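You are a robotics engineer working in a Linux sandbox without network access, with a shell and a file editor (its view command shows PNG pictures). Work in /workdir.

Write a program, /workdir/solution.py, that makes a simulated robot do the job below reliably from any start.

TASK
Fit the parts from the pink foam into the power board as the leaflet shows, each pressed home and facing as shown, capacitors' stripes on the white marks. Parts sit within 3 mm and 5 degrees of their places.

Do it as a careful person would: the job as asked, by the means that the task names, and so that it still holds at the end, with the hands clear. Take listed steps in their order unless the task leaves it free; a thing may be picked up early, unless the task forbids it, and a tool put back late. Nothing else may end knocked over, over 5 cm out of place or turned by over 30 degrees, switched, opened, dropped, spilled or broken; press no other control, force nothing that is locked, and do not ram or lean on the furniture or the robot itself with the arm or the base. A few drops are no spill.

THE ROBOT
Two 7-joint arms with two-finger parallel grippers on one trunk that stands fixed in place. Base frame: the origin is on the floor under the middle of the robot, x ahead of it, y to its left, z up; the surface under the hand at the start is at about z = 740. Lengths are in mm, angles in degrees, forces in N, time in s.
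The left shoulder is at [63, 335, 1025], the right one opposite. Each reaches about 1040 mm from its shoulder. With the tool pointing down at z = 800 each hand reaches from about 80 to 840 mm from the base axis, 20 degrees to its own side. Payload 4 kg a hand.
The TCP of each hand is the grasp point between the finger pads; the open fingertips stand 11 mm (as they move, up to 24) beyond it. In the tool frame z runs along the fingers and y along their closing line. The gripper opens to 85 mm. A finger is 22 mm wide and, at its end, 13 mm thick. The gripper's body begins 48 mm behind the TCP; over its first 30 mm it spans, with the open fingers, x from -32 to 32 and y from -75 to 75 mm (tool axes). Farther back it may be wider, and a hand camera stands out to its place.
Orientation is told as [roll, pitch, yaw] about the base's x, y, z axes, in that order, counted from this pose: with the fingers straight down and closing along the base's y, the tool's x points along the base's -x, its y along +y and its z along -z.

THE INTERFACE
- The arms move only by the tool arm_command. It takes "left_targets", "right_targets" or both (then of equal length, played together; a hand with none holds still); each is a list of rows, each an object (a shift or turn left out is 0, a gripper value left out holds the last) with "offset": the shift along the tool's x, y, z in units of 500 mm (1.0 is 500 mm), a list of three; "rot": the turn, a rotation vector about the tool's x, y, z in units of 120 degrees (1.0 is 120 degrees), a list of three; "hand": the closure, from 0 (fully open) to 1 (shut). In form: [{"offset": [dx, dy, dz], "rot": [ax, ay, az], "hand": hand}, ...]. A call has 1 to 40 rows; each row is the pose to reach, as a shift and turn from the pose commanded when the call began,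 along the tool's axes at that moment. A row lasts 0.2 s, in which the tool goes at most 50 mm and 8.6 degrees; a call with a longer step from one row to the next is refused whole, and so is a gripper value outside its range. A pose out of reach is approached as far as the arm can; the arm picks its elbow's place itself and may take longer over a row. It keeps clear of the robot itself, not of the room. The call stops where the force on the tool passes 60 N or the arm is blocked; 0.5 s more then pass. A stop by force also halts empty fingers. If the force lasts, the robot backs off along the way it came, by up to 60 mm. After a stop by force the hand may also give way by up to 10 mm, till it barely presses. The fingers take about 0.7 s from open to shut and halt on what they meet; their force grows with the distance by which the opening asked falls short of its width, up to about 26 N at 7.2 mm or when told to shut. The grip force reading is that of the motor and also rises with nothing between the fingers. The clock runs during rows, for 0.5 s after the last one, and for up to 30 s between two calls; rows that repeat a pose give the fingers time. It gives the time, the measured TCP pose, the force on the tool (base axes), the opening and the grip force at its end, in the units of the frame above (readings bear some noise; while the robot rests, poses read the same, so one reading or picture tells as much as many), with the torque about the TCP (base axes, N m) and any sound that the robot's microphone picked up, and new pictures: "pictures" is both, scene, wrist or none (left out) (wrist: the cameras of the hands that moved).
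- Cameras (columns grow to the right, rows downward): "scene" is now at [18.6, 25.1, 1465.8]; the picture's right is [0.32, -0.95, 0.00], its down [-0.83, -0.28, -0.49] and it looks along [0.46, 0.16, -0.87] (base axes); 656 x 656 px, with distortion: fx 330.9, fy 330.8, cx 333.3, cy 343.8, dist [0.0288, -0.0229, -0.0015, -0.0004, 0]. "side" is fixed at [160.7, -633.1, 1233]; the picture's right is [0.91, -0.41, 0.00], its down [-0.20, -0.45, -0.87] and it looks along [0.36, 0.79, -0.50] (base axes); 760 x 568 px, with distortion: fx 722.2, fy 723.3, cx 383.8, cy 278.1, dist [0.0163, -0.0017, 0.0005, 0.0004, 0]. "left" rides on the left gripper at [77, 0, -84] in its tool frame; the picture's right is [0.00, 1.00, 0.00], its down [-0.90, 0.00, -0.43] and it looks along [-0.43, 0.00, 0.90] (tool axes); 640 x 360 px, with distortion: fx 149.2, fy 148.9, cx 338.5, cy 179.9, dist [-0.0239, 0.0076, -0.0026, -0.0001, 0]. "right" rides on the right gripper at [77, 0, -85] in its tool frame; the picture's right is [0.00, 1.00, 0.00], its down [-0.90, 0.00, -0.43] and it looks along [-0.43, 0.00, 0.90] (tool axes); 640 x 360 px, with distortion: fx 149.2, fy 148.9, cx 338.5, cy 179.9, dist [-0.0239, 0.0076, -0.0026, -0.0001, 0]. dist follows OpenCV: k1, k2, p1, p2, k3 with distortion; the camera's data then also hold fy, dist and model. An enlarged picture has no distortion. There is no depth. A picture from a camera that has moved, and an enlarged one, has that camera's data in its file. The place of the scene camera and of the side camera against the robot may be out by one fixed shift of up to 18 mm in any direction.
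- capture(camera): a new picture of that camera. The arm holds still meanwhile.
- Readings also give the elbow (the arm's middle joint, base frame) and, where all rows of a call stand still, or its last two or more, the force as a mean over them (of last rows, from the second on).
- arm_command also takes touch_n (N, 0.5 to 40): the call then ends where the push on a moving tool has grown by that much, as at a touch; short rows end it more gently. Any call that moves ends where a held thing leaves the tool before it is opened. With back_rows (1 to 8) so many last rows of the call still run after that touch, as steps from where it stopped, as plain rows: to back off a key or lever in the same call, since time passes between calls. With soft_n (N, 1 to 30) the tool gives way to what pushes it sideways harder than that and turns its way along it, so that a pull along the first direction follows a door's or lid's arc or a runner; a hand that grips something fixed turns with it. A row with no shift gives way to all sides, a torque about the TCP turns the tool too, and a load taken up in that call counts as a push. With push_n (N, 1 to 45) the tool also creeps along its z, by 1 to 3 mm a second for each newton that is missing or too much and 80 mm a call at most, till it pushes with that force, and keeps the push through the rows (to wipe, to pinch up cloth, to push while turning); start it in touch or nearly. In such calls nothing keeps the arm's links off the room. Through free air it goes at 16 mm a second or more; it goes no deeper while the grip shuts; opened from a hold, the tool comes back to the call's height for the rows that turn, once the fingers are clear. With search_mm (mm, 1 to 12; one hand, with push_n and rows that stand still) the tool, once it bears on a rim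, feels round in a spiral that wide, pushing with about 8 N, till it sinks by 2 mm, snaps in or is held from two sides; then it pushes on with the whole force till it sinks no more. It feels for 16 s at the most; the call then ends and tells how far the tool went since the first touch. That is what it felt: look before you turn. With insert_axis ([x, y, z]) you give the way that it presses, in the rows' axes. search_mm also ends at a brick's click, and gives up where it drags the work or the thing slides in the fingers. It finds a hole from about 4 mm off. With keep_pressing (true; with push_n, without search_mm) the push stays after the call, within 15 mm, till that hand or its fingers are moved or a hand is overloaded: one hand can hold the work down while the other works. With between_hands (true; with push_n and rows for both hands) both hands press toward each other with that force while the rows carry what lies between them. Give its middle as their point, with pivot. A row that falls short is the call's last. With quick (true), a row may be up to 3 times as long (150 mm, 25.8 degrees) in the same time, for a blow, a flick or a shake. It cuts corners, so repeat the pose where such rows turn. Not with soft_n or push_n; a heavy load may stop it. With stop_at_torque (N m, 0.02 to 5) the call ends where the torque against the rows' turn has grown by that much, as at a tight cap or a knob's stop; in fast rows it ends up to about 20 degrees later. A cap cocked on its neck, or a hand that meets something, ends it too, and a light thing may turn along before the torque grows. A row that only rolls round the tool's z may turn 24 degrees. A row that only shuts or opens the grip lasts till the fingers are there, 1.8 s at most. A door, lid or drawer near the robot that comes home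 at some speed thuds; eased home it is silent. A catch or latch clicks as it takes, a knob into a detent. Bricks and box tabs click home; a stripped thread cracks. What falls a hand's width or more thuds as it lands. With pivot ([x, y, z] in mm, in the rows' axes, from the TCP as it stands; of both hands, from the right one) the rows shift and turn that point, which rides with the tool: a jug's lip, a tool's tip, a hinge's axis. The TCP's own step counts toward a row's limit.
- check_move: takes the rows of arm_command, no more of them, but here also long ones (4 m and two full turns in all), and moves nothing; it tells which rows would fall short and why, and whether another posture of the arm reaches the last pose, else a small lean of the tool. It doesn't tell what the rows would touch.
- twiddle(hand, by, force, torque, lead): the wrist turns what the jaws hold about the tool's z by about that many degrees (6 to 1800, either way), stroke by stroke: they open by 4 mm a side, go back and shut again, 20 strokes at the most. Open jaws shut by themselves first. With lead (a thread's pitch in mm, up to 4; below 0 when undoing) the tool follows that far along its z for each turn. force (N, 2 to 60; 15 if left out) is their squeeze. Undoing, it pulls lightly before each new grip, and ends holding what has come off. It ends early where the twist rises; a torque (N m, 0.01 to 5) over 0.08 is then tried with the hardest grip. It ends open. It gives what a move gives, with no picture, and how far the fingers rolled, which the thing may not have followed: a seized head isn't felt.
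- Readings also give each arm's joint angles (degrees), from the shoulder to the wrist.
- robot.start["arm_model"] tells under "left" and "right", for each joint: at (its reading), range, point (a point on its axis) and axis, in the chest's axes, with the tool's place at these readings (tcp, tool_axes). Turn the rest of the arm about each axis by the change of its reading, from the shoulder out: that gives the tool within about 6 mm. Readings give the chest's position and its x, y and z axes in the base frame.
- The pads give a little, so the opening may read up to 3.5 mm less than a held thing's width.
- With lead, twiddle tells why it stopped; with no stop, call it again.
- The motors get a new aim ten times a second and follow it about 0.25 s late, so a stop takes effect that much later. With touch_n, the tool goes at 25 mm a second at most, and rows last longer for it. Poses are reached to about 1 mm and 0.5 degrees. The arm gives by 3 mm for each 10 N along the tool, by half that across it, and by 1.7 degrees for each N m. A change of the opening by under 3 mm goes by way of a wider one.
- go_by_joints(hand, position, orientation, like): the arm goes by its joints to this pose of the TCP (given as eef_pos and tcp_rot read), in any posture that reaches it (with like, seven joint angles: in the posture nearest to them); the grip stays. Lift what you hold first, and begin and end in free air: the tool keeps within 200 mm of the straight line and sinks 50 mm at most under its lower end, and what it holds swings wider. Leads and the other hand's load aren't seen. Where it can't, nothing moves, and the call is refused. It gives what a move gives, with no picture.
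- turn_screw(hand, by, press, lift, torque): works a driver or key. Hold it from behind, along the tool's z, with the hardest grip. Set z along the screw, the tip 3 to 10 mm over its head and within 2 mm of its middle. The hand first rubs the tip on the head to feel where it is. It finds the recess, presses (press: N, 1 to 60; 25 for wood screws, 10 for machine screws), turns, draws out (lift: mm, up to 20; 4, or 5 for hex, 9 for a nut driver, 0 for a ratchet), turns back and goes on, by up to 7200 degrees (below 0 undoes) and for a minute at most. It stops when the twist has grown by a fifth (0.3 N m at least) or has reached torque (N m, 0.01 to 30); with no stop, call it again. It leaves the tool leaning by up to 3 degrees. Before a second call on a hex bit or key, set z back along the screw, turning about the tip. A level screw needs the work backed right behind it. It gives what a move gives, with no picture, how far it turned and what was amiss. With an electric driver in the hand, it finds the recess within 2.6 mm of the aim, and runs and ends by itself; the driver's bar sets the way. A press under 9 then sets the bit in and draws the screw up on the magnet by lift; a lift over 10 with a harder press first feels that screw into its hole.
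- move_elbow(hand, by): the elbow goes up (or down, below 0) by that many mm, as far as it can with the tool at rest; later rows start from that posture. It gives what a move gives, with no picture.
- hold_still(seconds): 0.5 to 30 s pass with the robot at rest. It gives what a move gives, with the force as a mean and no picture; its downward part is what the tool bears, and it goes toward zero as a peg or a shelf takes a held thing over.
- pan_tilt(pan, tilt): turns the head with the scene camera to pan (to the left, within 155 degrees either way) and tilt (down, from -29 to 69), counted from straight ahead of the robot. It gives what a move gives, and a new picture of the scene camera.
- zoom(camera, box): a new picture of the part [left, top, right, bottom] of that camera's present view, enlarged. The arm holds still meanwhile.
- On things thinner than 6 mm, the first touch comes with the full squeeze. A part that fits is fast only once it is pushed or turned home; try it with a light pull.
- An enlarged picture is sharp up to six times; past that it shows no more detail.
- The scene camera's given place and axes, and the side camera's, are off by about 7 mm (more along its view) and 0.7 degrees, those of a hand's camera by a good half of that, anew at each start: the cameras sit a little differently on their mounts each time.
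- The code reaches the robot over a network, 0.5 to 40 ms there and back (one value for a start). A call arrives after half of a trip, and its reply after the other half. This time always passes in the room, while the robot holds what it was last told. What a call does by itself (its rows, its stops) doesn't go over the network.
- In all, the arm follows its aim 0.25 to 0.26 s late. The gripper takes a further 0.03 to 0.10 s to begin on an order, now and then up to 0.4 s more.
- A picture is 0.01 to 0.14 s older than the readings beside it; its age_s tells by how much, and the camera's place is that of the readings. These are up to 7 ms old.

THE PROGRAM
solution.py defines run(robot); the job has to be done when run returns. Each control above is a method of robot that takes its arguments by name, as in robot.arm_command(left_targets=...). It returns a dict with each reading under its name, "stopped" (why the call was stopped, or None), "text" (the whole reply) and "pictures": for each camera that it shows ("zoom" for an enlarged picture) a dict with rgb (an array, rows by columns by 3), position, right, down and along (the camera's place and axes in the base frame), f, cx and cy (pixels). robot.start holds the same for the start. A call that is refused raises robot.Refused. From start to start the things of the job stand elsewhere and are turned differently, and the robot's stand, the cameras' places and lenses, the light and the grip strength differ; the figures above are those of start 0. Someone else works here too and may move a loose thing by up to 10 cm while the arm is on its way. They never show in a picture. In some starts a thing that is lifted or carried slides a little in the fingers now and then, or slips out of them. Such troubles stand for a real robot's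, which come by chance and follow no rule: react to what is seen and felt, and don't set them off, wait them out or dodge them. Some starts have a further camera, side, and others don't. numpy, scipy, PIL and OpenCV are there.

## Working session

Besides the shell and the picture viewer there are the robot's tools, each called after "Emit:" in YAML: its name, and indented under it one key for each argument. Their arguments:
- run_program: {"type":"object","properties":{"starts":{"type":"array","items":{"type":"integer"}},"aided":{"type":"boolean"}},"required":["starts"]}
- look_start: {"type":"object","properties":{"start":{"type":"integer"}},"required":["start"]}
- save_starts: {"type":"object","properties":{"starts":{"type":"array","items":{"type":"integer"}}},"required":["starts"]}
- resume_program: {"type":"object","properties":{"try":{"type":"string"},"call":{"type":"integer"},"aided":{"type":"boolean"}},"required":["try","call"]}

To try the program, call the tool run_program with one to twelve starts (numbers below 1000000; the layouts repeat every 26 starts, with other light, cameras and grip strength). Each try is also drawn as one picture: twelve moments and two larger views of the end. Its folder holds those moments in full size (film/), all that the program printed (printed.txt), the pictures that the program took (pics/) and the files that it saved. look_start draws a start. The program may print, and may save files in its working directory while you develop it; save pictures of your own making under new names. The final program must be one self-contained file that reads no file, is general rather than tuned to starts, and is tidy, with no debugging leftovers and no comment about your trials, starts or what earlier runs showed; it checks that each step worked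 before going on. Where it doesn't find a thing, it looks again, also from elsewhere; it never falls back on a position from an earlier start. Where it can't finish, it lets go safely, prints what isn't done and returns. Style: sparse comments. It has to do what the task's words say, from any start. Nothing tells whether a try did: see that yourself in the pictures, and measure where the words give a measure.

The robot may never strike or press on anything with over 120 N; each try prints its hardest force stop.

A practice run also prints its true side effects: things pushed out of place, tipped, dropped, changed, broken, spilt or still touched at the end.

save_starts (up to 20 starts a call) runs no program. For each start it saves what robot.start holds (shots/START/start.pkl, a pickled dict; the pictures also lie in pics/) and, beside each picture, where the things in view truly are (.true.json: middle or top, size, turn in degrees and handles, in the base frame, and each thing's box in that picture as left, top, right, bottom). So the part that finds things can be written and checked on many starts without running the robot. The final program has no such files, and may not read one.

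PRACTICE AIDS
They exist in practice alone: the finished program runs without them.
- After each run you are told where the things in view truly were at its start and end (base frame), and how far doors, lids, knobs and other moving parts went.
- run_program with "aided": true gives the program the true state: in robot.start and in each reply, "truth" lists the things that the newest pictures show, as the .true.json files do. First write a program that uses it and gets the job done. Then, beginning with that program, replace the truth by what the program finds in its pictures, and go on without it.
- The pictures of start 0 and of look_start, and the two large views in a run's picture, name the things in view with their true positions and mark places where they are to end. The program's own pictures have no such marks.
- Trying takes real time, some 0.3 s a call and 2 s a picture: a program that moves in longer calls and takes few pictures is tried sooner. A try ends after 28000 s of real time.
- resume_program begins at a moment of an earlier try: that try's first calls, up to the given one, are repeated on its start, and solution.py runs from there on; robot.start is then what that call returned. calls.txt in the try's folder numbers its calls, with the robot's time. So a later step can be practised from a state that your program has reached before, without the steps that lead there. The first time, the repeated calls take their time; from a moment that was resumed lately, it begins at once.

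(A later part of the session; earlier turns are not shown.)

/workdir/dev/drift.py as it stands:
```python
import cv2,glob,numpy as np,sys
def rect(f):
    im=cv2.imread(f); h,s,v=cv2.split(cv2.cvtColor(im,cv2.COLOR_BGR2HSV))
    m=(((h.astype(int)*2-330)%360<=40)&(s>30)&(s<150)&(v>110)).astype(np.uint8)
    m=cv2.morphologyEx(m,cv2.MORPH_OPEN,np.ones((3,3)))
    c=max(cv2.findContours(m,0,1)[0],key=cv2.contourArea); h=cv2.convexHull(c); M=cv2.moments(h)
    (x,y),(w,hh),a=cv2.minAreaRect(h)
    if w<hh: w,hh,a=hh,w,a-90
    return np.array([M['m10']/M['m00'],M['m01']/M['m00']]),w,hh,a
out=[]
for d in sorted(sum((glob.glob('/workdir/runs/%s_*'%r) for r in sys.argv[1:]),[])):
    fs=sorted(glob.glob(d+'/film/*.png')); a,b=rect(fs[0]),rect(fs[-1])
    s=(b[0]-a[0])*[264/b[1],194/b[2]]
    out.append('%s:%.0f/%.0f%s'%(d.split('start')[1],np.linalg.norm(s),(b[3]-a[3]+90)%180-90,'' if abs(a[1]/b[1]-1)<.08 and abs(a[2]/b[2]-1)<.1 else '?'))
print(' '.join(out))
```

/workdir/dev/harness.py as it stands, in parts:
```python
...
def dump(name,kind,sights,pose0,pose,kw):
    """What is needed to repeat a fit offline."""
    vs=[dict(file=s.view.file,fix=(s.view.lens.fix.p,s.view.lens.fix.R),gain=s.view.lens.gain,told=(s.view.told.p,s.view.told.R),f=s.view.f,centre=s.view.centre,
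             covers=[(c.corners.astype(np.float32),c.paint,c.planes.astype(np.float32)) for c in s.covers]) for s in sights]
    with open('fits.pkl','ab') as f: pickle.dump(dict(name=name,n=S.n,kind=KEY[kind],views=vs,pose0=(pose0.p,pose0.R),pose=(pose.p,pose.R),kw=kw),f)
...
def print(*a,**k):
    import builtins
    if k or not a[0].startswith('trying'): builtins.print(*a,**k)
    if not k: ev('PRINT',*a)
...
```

Emit:
run_program:
  starts: [200,201,202,203,204,205,206,207,208,209,210,211]

```text
start 200: the program ran to its end; ended at 1461 s after 1124 calls; force stops 0; side effects: none; picture: runs/039_start200/film.png
truly, at the start (base frame, mm): bare power board middle [423.0, 250.0, 755.0], turned -90.0 degrees; mains connector middle [444.0, -262.0, 745.0], turned 10.0 degrees; output connector middle [304.0, -250.0, 745.0], turned -41.0 degrees; mains capacitor middle [591.0, 219.0, 745.0], turned -146.0 degrees; mains capacitor middle [407.0, -230.0, 745.0], turned 109.0 degrees; film capacitor middle [489.0, -284.0, 744.0], turned -98.0 degrees; relay middle [345.0, -252.0, 747.0], turned 95.0 degrees; rectifier middle [443.0, -45.0, 760.0], turned -90.0 degrees; electrolytic capacitor middle [446.0, -227.0, 746.0], turned 165.0 degrees; electrolytic capacitor middle [579.0, -65.0, 746.0], turned 43.0 degrees; electrolytic capacitor middle [280.0, 173.0, 748.0], turned -174.0 degrees; electrolytic capacitor middle [256.0, -162.0, 748.0], turned 64.0 degrees; electrolytic capacitor middle [608.0, -121.0, 748.0], turned 123.0 degrees; line choke middle [277.0, -81.0, 753.0], turned -80.0 degrees; line choke middle [399.0, 84.0, 749.0], turned 94.0 degrees; standby transformer middle [599.0, -195.0, 751.0], turned -30.0 degrees
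truly, at the end (base frame, mm): bare power board middle [423.0, 250.0, 755.0], turned -90.0 degrees; mains connector middle [361.0, 353.0, 773.0], turned -90.0 degrees; output connector middle [443.0, 147.0, 774.0], turned -90.0 degrees; mains capacitor middle [443.0, 348.0, 776.0], turned 90.0 degrees; mains capacitor middle [361.0, 314.0, 776.0], turned 90.0 degrees; film capacitor middle [403.0, 300.0, 775.0], turned -90.0 degrees; relay middle [361.0, 268.0, 777.0], turned -90.0 degrees; rectifier middle [485.0, 300.0, 777.0], turned 90.0 degrees; electrolytic capacitor middle [361.0, 148.0, 778.0], turned -90.0 degrees; electrolytic capacitor middle [361.0, 182.0, 778.0], turned -90.0 degrees; electrolytic capacitor middle [403.0, 148.0, 780.0], turned -90.0 degrees; electrolytic capacitor middle [443.0, 184.0, 780.0], turned -90.0 degrees; electrolytic capacitor middle [403.0, 184.0, 780.0], turned -90.0 degrees; line choke middle [403.0, 348.0, 779.0], turned -90.0 degrees; line choke middle [485.0, 348.0, 779.0], turned -90.0 degrees; standby transformer middle [361.0, 222.0, 777.0], turned -90.0 degrees
all parts are fitted

start 201: the program ran to its end; ended at 1866 s after 1405 calls; force stops 0; side effects: none; picture: runs/039_start201/film.png
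truly, at the start (base frame, mm): bare power board middle [565.0, 333.0, 755.0], turned 102.0 degrees; mains connector middle [595.0, -298.0, 745.0], turned -150.0 degrees; output connector middle [620.0, -269.0, 745.0], turned 141.0 degrees; mains capacitor middle [387.0, -77.0, 745.0], turned 98.0 degrees; mains capacitor middle [656.0, 10.0, 745.0], turned -37.0 degrees; film capacitor middle [397.0, 284.0, 744.0], turned 84.0 degrees; relay middle [442.0, 164.0, 747.0], turned 41.0 degrees; rectifier middle [543.0, -45.0, 760.0], turned -90.0 degrees; electrolytic capacitor middle [589.0, 105.0, 747.0], turned -117.0 degrees; electrolytic capacitor middle [741.0, -25.0, 747.0], turned -142.0 degrees; electrolytic capacitor middle [403.0, 65.0, 748.0], turned -88.0 degrees; electrolytic capacitor middle [661.0, -19.0, 748.0], turned 120.0 degrees; electrolytic capacitor middle [401.0, -25.0, 748.0], turned 5.0 degrees; line choke middle [383.0, -215.0, 749.0], turned 86.0 degrees; line choke middle [402.0, -178.0, 749.0], turned -115.0 degrees; standby transformer middle [697.0, 155.0, 751.0], turned 50.0 degrees
truly, at the end (base frame, mm): bare power board middle [565.0, 333.0, 755.0], turned 102.0 degrees; mains connector middle [647.0, 244.0, 773.0], turned 102.0 degrees; output connector middle [524.0, 432.0, 774.0], turned -78.0 degrees; mains capacitor middle [639.0, 283.0, 776.0], turned 102.0 degrees; mains capacitor middle [565.0, 233.0, 776.0], turned -78.0 degrees; film capacitor middle [595.0, 288.0, 775.0], turned -78.0 degrees; relay middle [630.0, 328.0, 777.0], turned 102.0 degrees; rectifier middle [515.0, 271.0, 777.0], turned -78.0 degrees; electrolytic capacitor middle [612.0, 412.0, 778.0], turned 102.0 degrees; electrolytic capacitor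 middle [605.0, 446.0, 778.0], turned 102.0 degrees; electrolytic capacitor middle [571.0, 402.0, 780.0], turned 102.0 degrees; electrolytic capacitor middle [532.0, 394.0, 780.0], turned 102.0 degrees; electrolytic capacitor middle [564.0, 437.0, 780.0], turned 102.0 degrees; line choke middle [524.0, 224.0, 779.0], turned -78.0 degrees; line choke middle [605.0, 241.0, 779.0], turned -78.0 degrees; standby transformer middle [620.0, 373.0, 777.0], turned 102.0 degrees
trying again: a part slipped out of the fingers
trying again: a finger met something beside the line choke
trying again: a part slipped out of the fingers
trying again: the main transformer is not where it was seen
all parts are fitted

start 202: the program ran to its end; ended at 1880 s after 1343 calls; force stops 0; side effects: none; picture: runs/039_start202/film.png
truly, at the start (base frame, mm): bare power board middle [414.0, 175.0, 755.0], turned -88.0 degrees; mains connector middle [515.0, -328.0, 745.0], turned 42.0 degrees; output connector middle [307.0, -267.0, 745.0], turned -170.0 degrees; mains capacitor middle [594.0, -181.0, 745.0], turned -144.0 degrees; mains capacitor middle [402.0, -24.0, 749.0], turned 166.0 degrees; film capacitor middle [573.0, -131.0, 744.0], turned -163.0 degrees; relay middle [598.0, 1.0, 747.0], turned -118.0 degrees; rectifier middle [444.0, -145.0, 760.0], turned -89.0 degrees; electrolytic capacitor middle [278.0, -55.0, 746.0], turned 146.0 degrees; electrolytic capacitor middle [615.0, 170.0, 746.0], turned -114.0 degrees; electrolytic capacitor middle [590.0, -46.0, 748.0], turned -1.0 degrees; electrolytic capacitor middle [329.0, -8.0, 748.0], turned -95.0 degrees; electrolytic capacitor middle [355.0, -6.0, 748.0], turned 179.0 degrees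; line choke middle [288.0, -330.0, 749.0], turned -27.0 degrees; line choke middle [553.0, -312.0, 749.0], turned 124.0 degrees; standby transformer middle [526.0, -73.0, 760.0], turned 152.0 degrees
truly, at the end (base frame, mm): bare power board middle [414.0, 175.0, 755.0], turned -88.0 degrees; mains connector middle [349.0, 276.0, 773.0], turned -88.0 degrees; output connector middle [437.0, 71.0, 773.0], turned 92.0 degrees; mains capacitor middle [350.0, 237.0, 776.0], turned 92.0 degrees; mains capacitor middle [431.0, 273.0, 776.0], turned 92.0 degrees; film capacitor middle [393.0, 225.0, 775.0], turned 92.0 degrees; relay middle [352.0, 191.0, 777.0], turned -88.0 degrees; rectifier middle [475.0, 227.0, 777.0], turned 92.0 degrees; electrolytic capacitor middle [354.0, 106.0, 778.0], turned -88.0 degrees; electrolytic capacitor middle [355.0, 71.0, 778.0], turned -88.0 degrees; electrolytic capacitor middle [397.0, 73.0, 780.0], turned -88.0 degrees; electrolytic capacitor middle [396.0, 108.0, 780.0], turned -88.0 degrees; electrolytic capacitor middle [436.0, 109.0, 780.0], turned -88.0 degrees; line choke middle [391.0, 273.0, 779.0], turned -88.0 degrees; line choke middle [473.0, 275.0, 779.0], turned 92.0 degrees; standby transformer middle [353.0, 146.0, 777.0], turned -88.0 degrees
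trying again: the blue capacitor has moved
trying again: the blue capacitor is not where it was seen
all parts are fitted

start 203: the program ran to its end; ended at 1970 s after 1428 calls; force stops 0; side effects: none; picture: runs/039_start203/film.png
truly, at the start (base frame, mm): bare power board middle [440.0, 300.0, 755.0], turned -96.0 degrees; mains connector middle [522.0, -294.0, 745.0], turned 132.0 degrees; output connector middle [237.0, -167.0, 745.0], turned 14.0 degrees; mains capacitor middle [536.0, -30.0, 745.0], turned 149.0 degrees; mains capacitor middle [516.0, -112.0, 745.0], turned 20.0 degrees; film capacitor middle [291.0, 70.0, 744.0], turned 38.0 degrees; relay middle [219.0, -114.0, 747.0], turned 33.0 degrees; rectifier middle [393.0, -95.0, 760.0], turned -90.0 degrees; electrolytic capacitor middle [258.0, -228.0, 746.0], turned -89.0 degrees; electrolytic capacitor middle [231.0, -30.0, 746.0], turned 63.0 degrees; electrolytic capacitor middle [454.0, -265.0, 752.0], turned -6.0 degrees; electrolytic capacitor middle [385.0, -317.0, 748.0], turned 103.0 degrees; electrolytic capacitor middle [282.0, -310.0, 748.0], turned -44.0 degrees; line choke middle [308.0, -257.0, 762.0], turned 118.0 degrees; line choke middle [454.0, 44.0, 749.0], turned 25.0 degrees; standby transformer middle [248.0, 71.0, 751.0], turned -171.0 degrees
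truly, at the end (base frame, mm): bare power board middle [440.0, 300.0, 755.0], turned -96.0 degrees; mains connector middle [389.0, 408.0, 773.0], turned -96.0 degrees; output connector middle [450.0, 195.0, 773.0], turned -96.0 degrees; mains capacitor middle [385.0, 370.0, 776.0], turned 84.0 degrees; mains capacitor middle [470.0, 395.0, 776.0], turned 84.0 degrees; film capacitor middle [425.0, 352.0, 776.0], turned -96.0 degrees; relay middle [380.0, 324.0, 777.0], turned -96.0 degrees; rectifier middle [507.0, 344.0, 777.0], turned 84.0 degrees; electrolytic capacitor middle [371.0, 238.0, 778.0], turned -96.0 degrees; electrolytic capacitor middle [368.0, 205.0, 778.0], turned -96.0 degrees; electrolytic capacitor middle [410.0, 200.0, 780.0], turned -96.0 degrees; electrolytic capacitor middle [414.0, 236.0, 780.0], turned -96.0 degrees; electrolytic capacitor middle [453.0, 232.0, 780.0], turned -96.0 degrees; line choke middle [430.0, 399.0, 779.0], turned 84.0 degrees; line choke middle [512.0, 391.0, 779.0], turned -96.0 degrees; standby transformer middle [376.0, 278.0, 777.0], turned -96.0 degrees
trying again: a part slipped out of the fingers
trying again: the taking hand did not close on the heat sink as planned
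all parts are fitted

start 204: the program ran to its end; ended at 1834 s after 1311 calls; force stops 0; side effects: none; picture: runs/039_start204/film.png
truly, at the start (base frame, mm): bare power board middle [487.0, 248.0, 755.0], turned 66.0 degrees; mains connector middle [349.0, -238.0, 745.0], turned 62.0 degrees; output connector middle [649.0, 41.0, 745.0], turned -107.0 degrees; mains capacitor middle [325.0, -7.0, 745.0], turned 32.0 degrees; mains capacitor middle [324.0, -97.0, 752.0], turned -7.0 degrees; film capacitor middle [624.0, -242.0, 744.0], turned 160.0 degrees; relay middle [346.0, -178.0, 747.0], turned -76.0 degrees; rectifier middle [494.0, -95.0, 760.0], turned -90.0 degrees; electrolytic capacitor middle [471.0, 29.0, 746.0], turned -1.0 degrees; electrolytic capacitor middle [323.0, -132.0, 747.0], turned 13.0 degrees; electrolytic capacitor middle [350.0, -299.0, 748.0], turned -162.0 degrees; electrolytic capacitor middle [452.0, 53.0, 748.0], turned -73.0 degrees; electrolytic capacitor middle [477.0, -278.0, 748.0], turned 75.0 degrees; line choke middle [330.0, -71.0, 749.0], turned 173.0 degrees; line choke middle [334.0, -317.0, 749.0], turned 21.0 degrees; standby transformer middle [656.0, -14.0, 751.0], turned -110.0 degrees
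truly, at the end (base frame, mm): bare power board middle [487.0, 248.0, 755.0], turned 66.0 degrees; mains connector middle [501.0, 128.0, 773.0], turned 66.0 degrees; output connector middle [512.0, 352.0, 774.0], turned 66.0 degrees; mains capacitor middle [518.0, 165.0, 776.0], turned -114.0 degrees; mains capacitor middle [429.0, 166.0, 776.0], turned -114.0 degrees; film capacitor middle [485.0, 194.0, 775.0], turned 66.0 degrees; relay middle [536.0, 206.0, 777.0], turned 66.0 degrees; rectifier middle [410.0, 228.0, 777.0], turned -114.0 degrees; electrolytic capacitor middle [586.0, 316.0, 778.0], turned 66.0 degrees; electrolytic capacitor middle [572.0, 285.0, 778.0], turned 66.0 degrees; electrolytic capacitor middle [547.0, 333.0, 780.0], turned 66.0 degrees; electrolytic capacitor middle [532.0, 300.0, 780.0], turned 66.0 degrees; electrolytic capacitor middle [496.0, 317.0, 780.0], turned 66.0 degrees; line choke middle [465.0, 151.0, 779.0], turned 66.0 degrees; line choke middle [390.0, 184.0, 779.0], turned 66.0 degrees; standby transformer middle [555.0, 248.0, 777.0], turned 66.0 degrees
trying again: the green capacitor is not where it was seen
trying again: the bulk capacitor sticks fast
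trying again: there is no way to seat the bulk capacitor
all parts are fitted

start 205: the program ran to its end; ended at 1570 s after 1170 calls; force stops 0; side effects: none; picture: runs/039_start205/film.png
truly, at the start (base frame, mm): bare power board middle [504.0, 301.0, 755.0], turned 98.0 degrees; mains connector middle [612.0, -245.0, 745.0], turned -105.0 degrees; output connector middle [650.0, -214.0, 745.0], turned -125.0 degrees; mains capacitor middle [366.0, 54.0, 745.0], turned -45.0 degrees; mains capacitor middle [443.0, -325.0, 745.0], turned 38.0 degrees; film capacitor middle [337.0, -218.0, 744.0], turned 88.0 degrees; relay middle [598.0, -11.0, 747.0], turned -153.0 degrees; rectifier middle [493.0, -95.0, 760.0], turned -90.0 degrees; electrolytic capacitor middle [443.0, -292.0, 746.0], turned -158.0 degrees; electrolytic capacitor middle [428.0, 51.0, 747.0], turned -103.0 degrees; electrolytic capacitor middle [483.0, -370.0, 748.0], turned -83.0 degrees; electrolytic capacitor middle [352.0, -311.0, 748.0], turned -151.0 degrees; electrolytic capacitor middle [344.0, -116.0, 748.0], turned -116.0 degrees; line choke middle [495.0, 37.0, 749.0], turned -163.0 degrees; line choke middle [617.0, -148.0, 749.0], turned 148.0 degrees; standby transformer middle [337.0, -17.0, 751.0], turned 177.0 degrees
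truly, at the end (base frame, mm): bare power board middle [504.0, 301.0, 755.0], turned 98.0 degrees; mains connector middle [580.0, 207.0, 773.0], turned -82.0 degrees; output connector middle [470.0, 402.0, 774.0], turned 98.0 degrees; mains capacitor middle [574.0, 245.0, 776.0], turned 98.0 degrees; mains capacitor middle [498.0, 201.0, 776.0], turned -82.0 degrees; film capacitor middle [531.0, 254.0, 775.0], turned 98.0 degrees; relay middle [568.0, 292.0, 777.0], turned 98.0 degrees; rectifier middle [450.0, 243.0, 777.0], turned 98.0 degrees; electrolytic capacitor middle [552.0, 411.0, 778.0], turned 98.0 degrees; electrolytic capacitor middle [556.0, 377.0, 778.0], turned 98.0 degrees; electrolytic capacitor middle [515.0, 369.0, 780.0], turned 98.0 degrees; electrolytic capacitor middle [510.0, 405.0, 780.0], turned 98.0 degrees; electrolytic capacitor middle [475.0, 364.0, 780.0], turned 98.0 degrees; line choke middle [537.0, 207.0, 779.0], turned 98.0 degrees; line choke middle [456.0, 195.0, 779.0], turned -82.0 degrees; standby transformer middle [562.0, 337.0, 777.0], turned 98.0 degrees
trying again: the main transformer is not where it was seen
all parts are fitted

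start 206: the program ran to its end; ended at 1908 s after 1318 calls; force stops 0; side effects: none; picture: runs/039_start206/film.png
truly, at the start (base frame, mm): bare power board middle [407.0, 124.0, 755.0], turned -88.0 degrees; mains connector middle [574.0, -208.0, 745.0], turned 90.0 degrees; output connector middle [273.0, -155.0, 745.0], turned 136.0 degrees; mains capacitor middle [263.0, -319.0, 745.0], turned -75.0 degrees; mains capacitor middle [339.0, -409.0, 745.0], turned 110.0 degrees; film capacitor middle [313.0, -353.0, 749.0], turned -102.0 degrees; relay middle [559.0, -374.0, 747.0], turned 14.0 degrees; rectifier middle [443.0, -195.0, 760.0], turned -90.0 degrees; electrolytic capacitor middle [568.0, -64.0, 747.0], turned 33.0 degrees; electrolytic capacitor middle [558.0, -311.0, 747.0], turned 58.0 degrees; electrolytic capacitor middle [598.0, 90.0, 748.0], turned -42.0 degrees; electrolytic capacitor middle [550.0, 13.0, 748.0], turned 138.0 degrees; electrolytic capacitor middle [352.0, -64.0, 748.0], turned -38.0 degrees; line choke middle [355.0, -259.0, 762.0], turned 83.0 degrees; line choke middle [453.0, -65.0, 749.0], turned 171.0 degrees; standby transformer middle [598.0, -254.0, 751.0], turned -5.0 degrees
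truly, at the end (base frame, mm): bare power board middle [407.0, 124.0, 755.0], turned -88.0 degrees; mains connector middle [341.0, 224.0, 773.0], turned -88.0 degrees; output connector middle [431.0, 21.0, 773.0], turned 92.0 degrees; mains capacitor middle [423.0, 222.0, 776.0], turned -88.0 degrees; mains capacitor middle [343.0, 185.0, 776.0], turned -88.0 degrees; film capacitor middle [385.0, 173.0, 775.0], turned -88.0 degrees; relay middle [345.0, 139.0, 777.0], turned 92.0 degrees; rectifier middle [467.0, 176.0, 777.0], turned -88.0 degrees; electrolytic capacitor middle [348.0, 53.0, 778.0], turned -88.0 degrees; electrolytic capacitor middle [349.0, 19.0, 778.0], turned -88.0 degrees; electrolytic capacitor middle [391.0, 21.0, 780.0], turned -88.0 degrees; electrolytic capacitor middle [430.0, 59.0, 780.0], turned -88.0 degrees; electrolytic capacitor middle [390.0, 56.0, 780.0], turned -88.0 degrees; line choke middle [384.0, 221.0, 779.0], turned -88.0 degrees; line choke middle [465.0, 224.0, 779.0], turned -88.0 degrees; standby transformer middle [347.0, 93.0, 777.0], turned -88.0 degrees
trying again: a part slipped out of the fingers
trying again: the mains capacitor is not where it was seen
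trying again: a part slipped out of the fingers
all parts are fitted

start 207: the program ran to its end; ended at 1576 s after 1224 calls; force stops 0; side effects: none; picture: runs/039_start207/film.png
truly, at the start (base frame, mm): bare power board middle [465.0, 327.0, 755.0], turned 110.0 degrees; mains connector middle [573.0, -12.0, 745.0], turned 120.0 degrees; output connector middle [295.0, -81.0, 745.0], turned -65.0 degrees; mains capacitor middle [504.0, -320.0, 745.0], turned -126.0 degrees; mains capacitor middle [429.0, -310.0, 745.0], turned 174.0 degrees; film capacitor middle [334.0, -258.0, 744.0], turned -2.0 degrees; relay middle [567.0, -128.0, 747.0], turned 98.0 degrees; rectifier middle [443.0, -45.0, 760.0], turned -90.0 degrees; electrolytic capacitor middle [541.0, -82.0, 747.0], turned 126.0 degrees; electrolytic capacitor middle [409.0, -255.0, 746.0], turned -83.0 degrees; electrolytic capacitor middle [264.0, -145.0, 748.0], turned 96.0 degrees; electrolytic capacitor middle [583.0, 21.0, 748.0], turned 166.0 degrees; electrolytic capacitor middle [297.0, -205.0, 748.0], turned -176.0 degrees; line choke middle [487.0, 93.0, 749.0], turned 148.0 degrees; line choke middle [348.0, 145.0, 749.0], turned 53.0 degrees; standby transformer middle [292.0, 58.0, 751.0], turned -3.0 degrees
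truly, at the end (base frame, mm): bare power board middle [465.0, 327.0, 755.0], turned 110.0 degrees; mains connector middle [558.0, 251.0, 773.0], turned -70.0 degrees; output connector middle [411.0, 419.0, 773.0], turned -70.0 degrees; mains capacitor middle [479.0, 228.0, 776.0], turned 110.0 degrees; mains capacitor middle [545.0, 288.0, 776.0], turned 110.0 degrees; film capacitor middle [501.0, 287.0, 775.0], turned 110.0 degrees; relay middle [529.0, 331.0, 777.0], turned -70.0 degrees; rectifier middle [423.0, 259.0, 777.0], turned -70.0 degrees; electrolytic capacitor middle [489.0, 444.0, 778.0], turned 110.0 degrees; electrolytic capacitor middle [501.0, 412.0, 778.0], turned 110.0 degrees; electrolytic capacitor middle [424.0, 383.0, 780.0], turned 110.0 degrees; electrolytic capacitor middle [450.0, 430.0, 780.0], turned 110.0 degrees; electrolytic capacitor middle [462.0, 396.0, 780.0], turned 110.0 degrees; line choke middle [439.0, 214.0, 779.0], turned -70.0 degrees; line choke middle [517.0, 242.0, 779.0], turned -70.0 degrees; standby transformer middle [514.0, 375.0, 777.0], turned 110.0 degrees
trying again: the taking hand did not close on the mains connector as planned
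trying again: the taking hand did not close on the mains connector as planned
all parts are fitted

start 208: the program ran to its end; ended at 1743 s after 1262 calls; force stops 0; side effects: none; picture: runs/039_start208/film.png
truly, at the start (base frame, mm): bare power board middle [434.0, 380.0, 755.0], turned -143.0 degrees; mains connector middle [585.0, 53.0, 745.0], turned -49.0 degrees; output connector middle [291.0, 68.0, 745.0], turned -157.0 degrees; mains capacitor middle [356.0, -156.0, 759.0], turned -28.0 degrees; mains capacitor middle [554.0, 177.0, 745.0], turned -67.0 degrees; film capacitor middle [310.0, -204.0, 744.0], turned 28.0 degrees; relay middle [593.0, -47.0, 747.0], turned -101.0 degrees; rectifier middle [443.0, 5.0, 760.0], turned -90.0 degrees; electrolytic capacitor middle [520.0, 30.0, 761.0], turned -90.0 degrees; electrolytic capacitor middle [449.0, 145.0, 747.0], turned 79.0 degrees; electrolytic capacitor middle [266.0, 24.0, 748.0], turned 142.0 degrees; electrolytic capacitor middle [307.0, 140.0, 748.0], turned 120.0 degrees; electrolytic capacitor middle [485.0, 166.0, 748.0], turned 96.0 degrees; line choke middle [301.0, -5.0, 749.0], turned -80.0 degrees; line choke middle [366.0, -200.0, 749.0], turned 35.0 degrees; standby transformer middle [551.0, -53.0, 751.0], turned 56.0 degrees
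truly, at the end (base frame, mm): bare power board middle [434.0, 380.0, 755.0], turned -143.0 degrees; mains connector middle [481.0, 492.0, 774.0], turned 37.0 degrees; output connector middle [363.0, 302.0, 773.0], turned -143.0 degrees; mains capacitor middle [449.0, 468.0, 776.0], turned -143.0 degrees; mains capacitor middle [525.0, 423.0, 776.0], turned -143.0 degrees; film capacitor middle [463.0, 426.0, 775.0], turned 37.0 degrees; relay middle [412.0, 441.0, 777.0], turned -143.0 degrees; rectifier middle [512.0, 361.0, 777.0], turned -143.0 degrees; electrolytic capacitor middle [316.0, 369.0, 778.0], turned -143.0 degrees; electrolytic capacitor middle [343.0, 390.0, 778.0], turned -143.0 degrees; electrolytic capacitor middle [340.0, 335.0, 780.0], turned -143.0 degrees; electrolytic capacitor middle [394.0, 325.0, 780.0], turned -143.0 degrees; electrolytic capacitor middle [369.0, 357.0, 780.0], turned -143.0 degrees; line choke middle [550.0, 389.0, 779.0], turned -143.0 degrees; line choke middle [501.0, 455.0, 779.0], turned -143.0 degrees; standby transformer middle [375.0, 414.0, 777.0], turned -143.0 degrees
trying again: the blue capacitor sticks fast
trying again: a finger met something beside the green capacitor
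trying again: a finger met something beside the bulk capacitor
trying again: a finger met something beside the bulk capacitor
all parts are fitted

start 209: the program ran to its end; ended at 1034 s after 876 calls; force stops 0; side effects: none; picture: runs/039_start209/film.png
truly, at the start (base frame, mm): bare power board middle [507.0, 209.0, 755.0], turned 87.0 degrees; mains connector middle [531.0, -140.0, 747.0], turned -141.0 degrees; output connector middle [288.0, 83.0, 745.0], turned 129.0 degrees; mains capacitor middle [553.0, -2.0, 745.0], turned 128.0 degrees; mains capacitor middle [278.0, -294.0, 745.0], turned 75.0 degrees; film capacitor middle [358.0, -359.0, 744.0], turned 148.0 degrees; relay middle [464.0, -358.0, 747.0], turned 160.0 degrees; rectifier middle [443.0, -145.0, 760.0], turned -90.0 degrees; electrolytic capacitor middle [264.0, -256.0, 747.0], turned 136.0 degrees; electrolytic capacitor middle [281.0, -77.0, 746.0], turned 62.0 degrees; electrolytic capacitor middle [557.0, -122.0, 748.0], turned 92.0 degrees; electrolytic capacitor middle [290.0, -202.0, 748.0], turned -89.0 degrees; electrolytic capacitor middle [347.0, 90.0, 748.0], turned 46.0 degrees; line choke middle [600.0, -218.0, 749.0], turned -38.0 degrees; line choke middle [272.0, -174.0, 749.0], turned 154.0 degrees; standby transformer middle [487.0, 23.0, 751.0], turned 56.0 degrees
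truly, at the end (base frame, mm): bare power board middle [507.0, 209.0, 755.0], turned 87.0 degrees; mains connector middle [391.0, -106.0, 760.0], turned -60.0 degrees; output connector middle [384.0, -167.0, 758.0], turned -168.0 degrees; mains capacitor middle [553.0, -2.0, 745.0], turned 128.0 degrees; mains capacitor middle [278.0, -294.0, 745.0], turned 75.0 degrees; film capacitor middle [358.0, -359.0, 744.0], turned 148.0 degrees; relay middle [464.0, -358.0, 747.0], turned 160.0 degrees; rectifier middle [443.0, -145.0, 760.0], turned -90.0 degrees; electrolytic capacitor middle [264.0, -256.0, 747.0], turned 136.0 degrees; electrolytic capacitor middle [281.0, -77.0, 746.0], turned 62.0 degrees; electrolytic capacitor middle [557.0, -122.0, 748.0], turned 92.0 degrees; electrolytic capacitor middle [290.0, -202.0, 748.0], turned -89.0 degrees; electrolytic capacitor middle [347.0, 90.0, 748.0], turned 46.0 degrees; line choke middle [600.0, -218.0, 749.0], turned -38.0 degrees; line choke middle [272.0, -174.0, 749.0], turned 154.0 degrees; standby transformer middle [487.0, 23.0, 751.0], turned 56.0 degrees
trying again: there is no way to hand the mains connector over
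trying again: there is no way to hand the mains connector over
trying again: there is no way to hand the mains connector over
trying again: there is no way to hand the mains connector over
stopped: a step of the leaflet could not be finished
not fitted: mains connector, output connector, film capacitor, mains capacitor, mains capacitor, rectifier, relay, blue capacitor, blue capacitor, green capacitor, green capacitor, green capacitor, line choke, line choke, standby transformer, main transformer, heat sink, heat sink, bulk capacitor

start 210: the program ran to its end; ended at 1824 s after 1297 calls; force stops 0; side effects: none; picture: runs/039_start210/film.png
truly, at the start (base frame, mm): bare power board middle [459.0, 258.0, 755.0], turned 74.0 degrees; mains connector middle [318.0, -354.0, 745.0], turned 167.0 degrees; output connector middle [568.0, 47.0, 745.0], turned -165.0 degrees; mains capacitor middle [327.0, 52.0, 745.0], turned 38.0 degrees; mains capacitor middle [343.0, -288.0, 745.0], turned -170.0 degrees; film capacitor middle [601.0, -12.0, 744.0], turned -12.0 degrees; relay middle [300.0, -156.0, 747.0], turned -134.0 degrees; rectifier middle [443.0, -95.0, 760.0], turned -90.0 degrees; electrolytic capacitor middle [562.0, 13.0, 747.0], turned 114.0 degrees; electrolytic capacitor middle [474.0, -310.0, 747.0], turned -170.0 degrees; electrolytic capacitor middle [491.0, -60.0, 764.0], turned -65.0 degrees; electrolytic capacitor middle [587.0, -288.0, 748.0], turned -123.0 degrees; electrolytic capacitor middle [266.0, -212.0, 748.0], turned 125.0 degrees; line choke middle [549.0, -184.0, 749.0], turned 91.0 degrees; line choke middle [302.0, -22.0, 749.0], turned -72.0 degrees; standby transformer middle [297.0, -243.0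, 751.0], turned -59.0 degrees
truly, at the end (base frame, mm): bare power board middle [459.0, 258.0, 755.0], turned 74.0 degrees; mains connector middle [490.0, 142.0, 773.0], turned -106.0 degrees; output connector middle [469.0, 364.0, 774.0], turned -106.0 degrees; mains capacitor middle [413.0, 169.0, 776.0], turned 74.0 degrees; mains capacitor middle [501.0, 179.0, 776.0], turned 74.0 degrees; film capacitor middle [464.0, 205.0, 775.0], turned 74.0 degrees; relay middle [514.0, 224.0, 777.0], turned -106.0 degrees; rectifier middle [386.0, 227.0, 777.0], turned 74.0 degrees; electrolytic capacitor middle [547.0, 339.0, 778.0], turned 74.0 degrees; electrolytic capacitor middle [537.0, 307.0, 778.0], turned 74.0 degrees; electrolytic capacitor middle [506.0, 350.0, 780.0], turned 74.0 degrees; electrolytic capacitor middle [496.0, 316.0, 780.0], turned 74.0 degrees; electrolytic capacitor middle [458.0, 327.0, 780.0], turned 74.0 degrees; line choke middle [372.0, 181.0, 779.0], turned -106.0 degrees; line choke middle [451.0, 158.0, 779.0], turned 74.0 degrees; standby transformer middle [526.0, 268.0, 777.0], turned 74.0 degrees
trying again: the standby transformer has moved
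trying again: the standby transformer is not where it was seen
all parts are fitted

start 211: the program ran to its end; ended at 1858 s after 1316 calls; force stops 0; side effects: none; picture: runs/039_start211/film.png
truly, at the start (base frame, mm): bare power board middle [423.0, 320.0, 755.0], turned -173.0 degrees; mains connector middle [299.0, -2.0, 745.0], turned -57.0 degrees; output connector middle [327.0, 84.0, 745.0], turned 47.0 degrees; mains capacitor middle [284.0, -136.0, 745.0], turned 123.0 degrees; mains capacitor middle [477.0, -205.0, 760.0], turned -28.0 degrees; film capacitor middle [586.0, -79.0, 744.0], turned 99.0 degrees; relay middle [337.0, 140.0, 747.0], turned -6.0 degrees; rectifier middle [443.0, -45.0, 760.0], turned -90.0 degrees; electrolytic capacitor middle [547.0, 20.0, 746.0], turned 39.0 degrees; electrolytic capacitor middle [289.0, 127.0, 746.0], turned 31.0 degrees; electrolytic capacitor middle [291.0, 52.0, 748.0], turned -74.0 degrees; electrolytic capacitor middle [289.0, -99.0, 748.0], turned -154.0 degrees; electrolytic capacitor middle [321.0, -309.0, 748.0], turned -139.0 degrees; line choke middle [621.0, 66.0, 749.0], turned -87.0 degrees; line choke middle [567.0, -51.0, 749.0], turned -118.0 degrees; standby transformer middle [411.0, 99.0, 751.0], turned -92.0 degrees
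truly, at the end (base frame, mm): bare power board middle [423.0, 320.0, 755.0], turned -173.0 degrees; mains connector middle [519.0, 394.0, 774.0], turned 7.0 degrees; output connector middle [322.0, 287.0, 773.0], turned -173.0 degrees; mains capacitor middle [480.0, 389.0, 776.0], turned 7.0 degrees; mains capacitor middle [523.0, 312.0, 776.0], turned -173.0 degrees; film capacitor middle [471.0, 346.0, 775.0], turned -173.0 degrees; relay middle [434.0, 383.0, 777.0], turned 7.0 degrees; rectifier middle [481.0, 264.0, 777.0], turned 7.0 degrees; electrolytic capacitor middle [315.0, 369.0, 778.0], turned -173.0 degrees; electrolytic capacitor middle [349.0, 373.0, 778.0], turned -173.0 degrees; electrolytic capacitor middle [356.0, 332.0, 780.0], turned -173.0 degrees; electrolytic capacitor middle [361.0, 292.0, 780.0], turned -173.0 degrees; electrolytic capacitor middle [320.0, 327.0, 780.0], turned -173.0 degrees; line choke middle [519.0, 351.0, 779.0], turned 7.0 degrees; line choke middle [528.0, 270.0, 779.0], turned -173.0 degrees; standby transformer middle [388.0, 378.0, 777.0], turned -173.0 degrees
trying again: a part slipped out of the fingers
trying again: the bulk capacitor is not where it was seen
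all parts are fitted
```

```bash
cd /workdir; dev/py ends2.py '039_*'; python3 dev/drift.py 039; cat runs/039_start209/printed.txt | cut -c1-100; head -90 runs/039_start209/calls.txt | awk '{printf "%s:%s ",$1,substr($4,1,3)}'
```

```text
200:0/-0 201:2/0 202:2/-0 203:3/0 204:11/3 205:0/0 206:1/-1 207:1/1 208:15/6 209:0/-0 210:0/0 211:1/0
trying again: there is no way to hand the mains connector over
trying again: there is no way to hand the mains connector over
trying again: there is no way to hand the mains connector over
trying again: there is no way to hand the mains connector over
stopped: a step of the leaflet could not be finished
not fitted: mains connector, output connector, film capacitor, mains capacitor, mains capacitor, rec
1:arm 2:arm 3:zoo 4:zoo 5:zoo 6:zoo 7:arm 8:zoo 9:zoo 10:zoo 11:zoo 12:arm 13:zoo 14:zoo 15:zoo 16:zoo 17:arm 18:zoo 19:zoo 20:zoo 21:zoo 22:arm 23:mov 24:arm 25:zoo 26:zoo 27:zoo 28:zoo 29:arm 30:zoo 31:zoo 32:zoo 33:zoo 34:arm 35:zoo 36:zoo 37:zoo 38:zoo 39:arm 40:zoo 41:arm 42:zoo 43:arm 44:zoo 45:arm 46:zoo 47:arm 48:zoo 49:arm 50:zoo 51:arm 52:mov 53:arm 54:zoo 55:arm 56:zoo 57:arm 58:zoo 59:arm 60:zoo 61:arm 62:mov 63:arm 64:zoo 65:arm 66:zoo 67:arm 68:zoo 69:arm 70:zoo 71:arm 72:arm 73:arm 74:arm 75:arm 76:arm 77:hol 78:arm 79:arm 80:arm 81:arm 82:arm 83:arm 84:arm 85:arm 86:arm 87:zoo 88:arm 89:zoo 90:arm 
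```

View /workdir/pics/t.png

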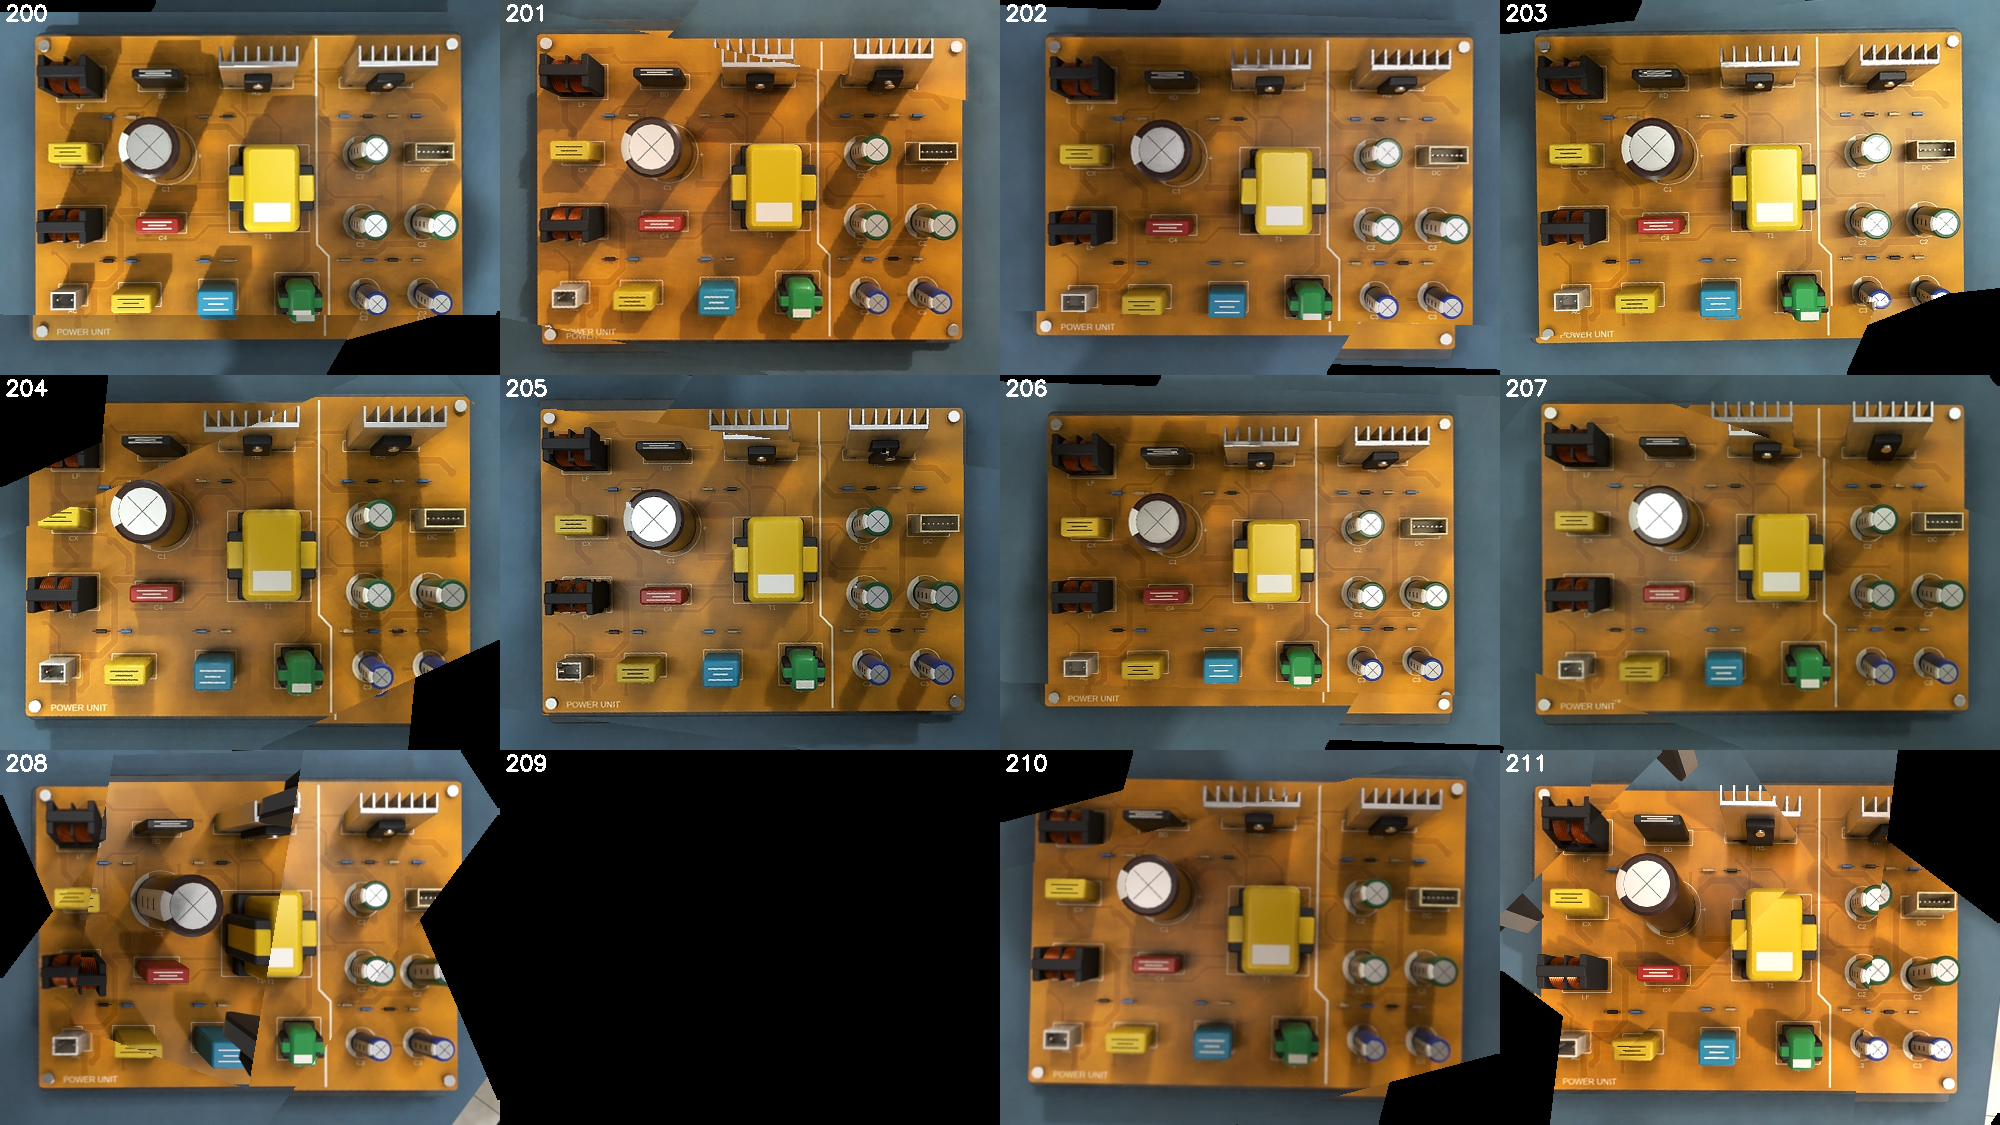

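View /workdir/runs/039_start209/film.png

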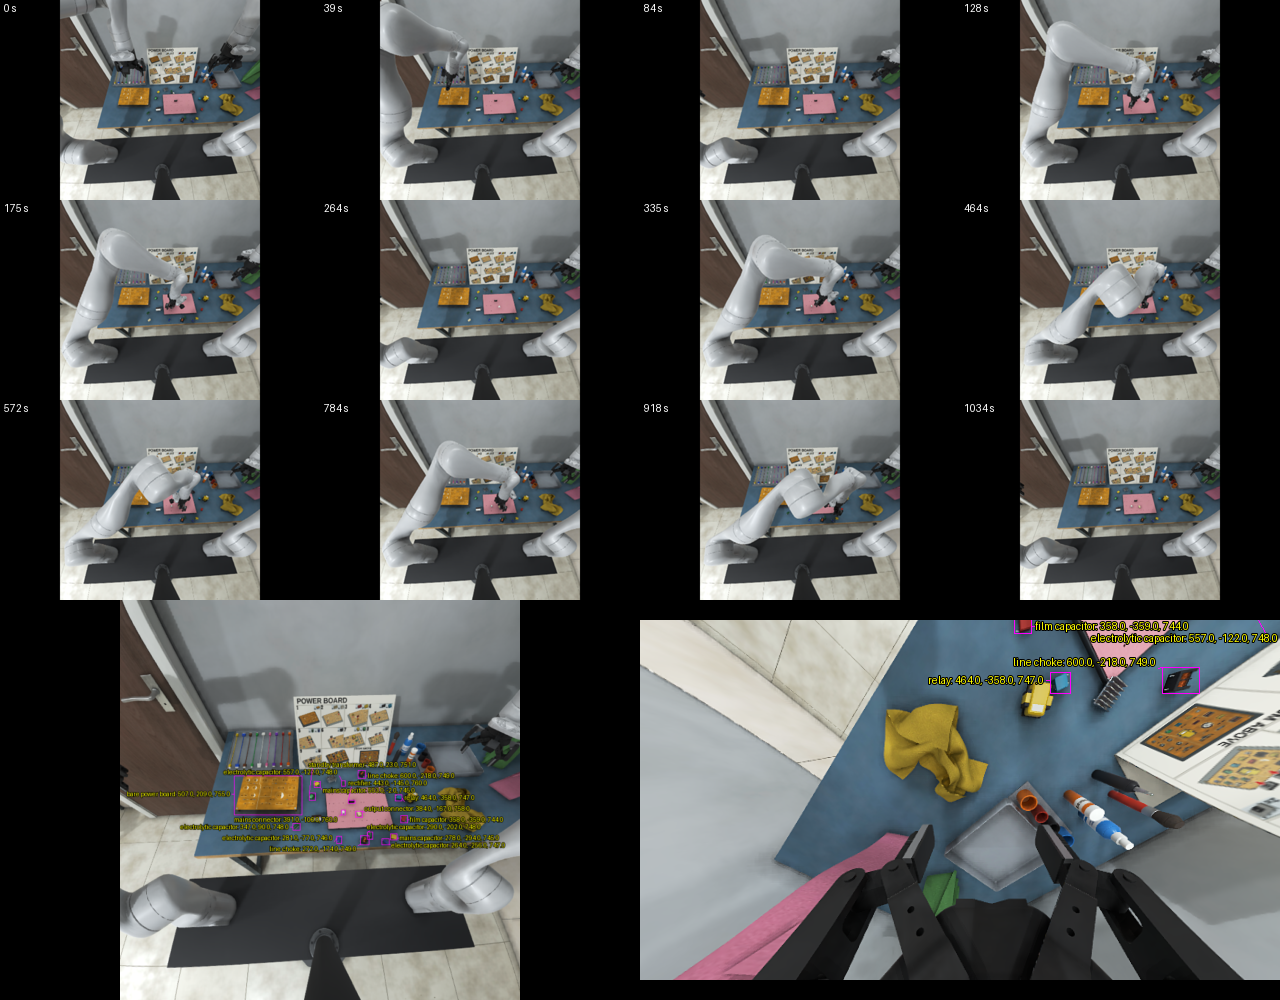

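```bash
cd /workdir; sed -n '58,64p' runs/039_start209/calls.txt; cat > solution.py <<'E'
import pickle
def run(robot):
    s=dict(robot.start); s.pop('pictures',None)
    pickle.dump(s,open('state.pkl','wb'))
    print({k:v for k,v in s.items() if k.startswith('right')}, list(s))
E
```

```text
58 54.5 s zoom
59 56.8 s arm_command
60 56.8 s zoom
61 84.0 s arm_command
62 85.2 s move_elbow
63 90.0 s arm_command
64 90.0 s zoom
```

Emit:
resume_program:
  try: "039_start209"
  call: 62

```text
start 209: the program ran to its end; ended at 85 s after 0 calls; force stops 0; side effects: none; picture: runs/040_start209/film.png
truly, at the start (base frame, mm): bare power board middle [507.0, 209.0, 755.0], turned 87.0 degrees; mains connector middle [531.0, -140.0, 747.0], turned -141.0 degrees; output connector middle [288.0, 83.0, 745.0], turned 129.0 degrees; mains capacitor middle [553.0, -2.0, 745.0], turned 128.0 degrees; mains capacitor middle [278.0, -294.0, 745.0], turned 75.0 degrees; film capacitor middle [358.0, -359.0, 744.0], turned 148.0 degrees; relay middle [464.0, -358.0, 747.0], turned 160.0 degrees; rectifier middle [443.0, -145.0, 760.0], turned -90.0 degrees; electrolytic capacitor middle [264.0, -256.0, 747.0], turned 136.0 degrees; electrolytic capacitor middle [281.0, -77.0, 746.0], turned 62.0 degrees; electrolytic capacitor middle [557.0, -122.0, 748.0], turned 92.0 degrees; electrolytic capacitor middle [290.0, -202.0, 748.0], turned -89.0 degrees; electrolytic capacitor middle [347.0, 90.0, 748.0], turned 46.0 degrees; line choke middle [600.0, -218.0, 749.0], turned -38.0 degrees; line choke middle [272.0, -174.0, 749.0], turned 154.0 degrees; standby transformer middle [487.0, 23.0, 751.0], turned 56.0 degrees
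truly, at the end (base frame, mm): bare power board middle [507.0, 209.0, 755.0], turned 87.0 degrees; mains connector middle [531.0, -140.0, 747.0], turned -141.0 degrees; output connector middle [288.0, 83.0, 745.0], turned 129.0 degrees; mains capacitor middle [553.0, -2.0, 745.0], turned 128.0 degrees; mains capacitor middle [278.0, -294.0, 745.0], turned 75.0 degrees; film capacitor middle [358.0, -359.0, 744.0], turned 148.0 degrees; relay middle [464.0, -358.0, 747.0], turned 160.0 degrees; rectifier middle [443.0, -145.0, 760.0], turned -90.0 degrees; electrolytic capacitor middle [264.0, -256.0, 747.0], turned 136.0 degrees; electrolytic capacitor middle [281.0, -77.0, 746.0], turned 62.0 degrees; electrolytic capacitor middle [557.0, -122.0, 748.0], turned 92.0 degrees; electrolytic capacitor middle [290.0, -202.0, 748.0], turned -89.0 degrees; electrolytic capacitor middle [347.0, 90.0, 748.0], turned 46.0 degrees; line choke middle [600.0, -218.0, 749.0], turned -38.0 degrees; line choke middle [272.0, -174.0, 749.0], turned 154.0 degrees; standby transformer middle [487.0, 23.0, 751.0], turned 56.0 degrees
{'right_eef_pos': [479.9, -559.0, 971.3], 'right_tcp_rot': [0.0, -0.1, -163.7], 'right_ft_force': [-0.9, -0.5, -0.1], 'right_wrist_torque': [-0.01, -0.03, 0.01], 'right_width': 84.8, 'right_finger_force': 0.0, 'right_joint angles': [138.6, -27.0, 164.9, 86.4, 7.4, 67.6, 41.4], 'right_elbow': [211.0, -441.0, 1400.6], 'right hand out of reach, approached as far as the arm can': 'row 1'} ['stopped', 'text', 'clock', 'left_eef_pos', 'left_tcp_rot', 'left_ft_force', 'left_wrist_torque', 'left_width', 'left_finger_force', 'left_joint angles', 'left_elbow', 'right_eef_pos', 'right_tcp_rot', 'right_ft_force', 'right_wrist_torque', 'right_width', 'right_finger_force',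 'right_joint angles', 'right_elbow', 'right hand out of reach, approached as far as the arm can', 'chest position', 'chest axes', 'head pan, tilt', 'arm_model']
```

Emit:
save_starts:
  starts: [209]

```text
shots/209: start.pkl, pics/000_scene.true.json, pics/000_right.true.json, pics/000_left.true.json, pics/000_side.true.json
```

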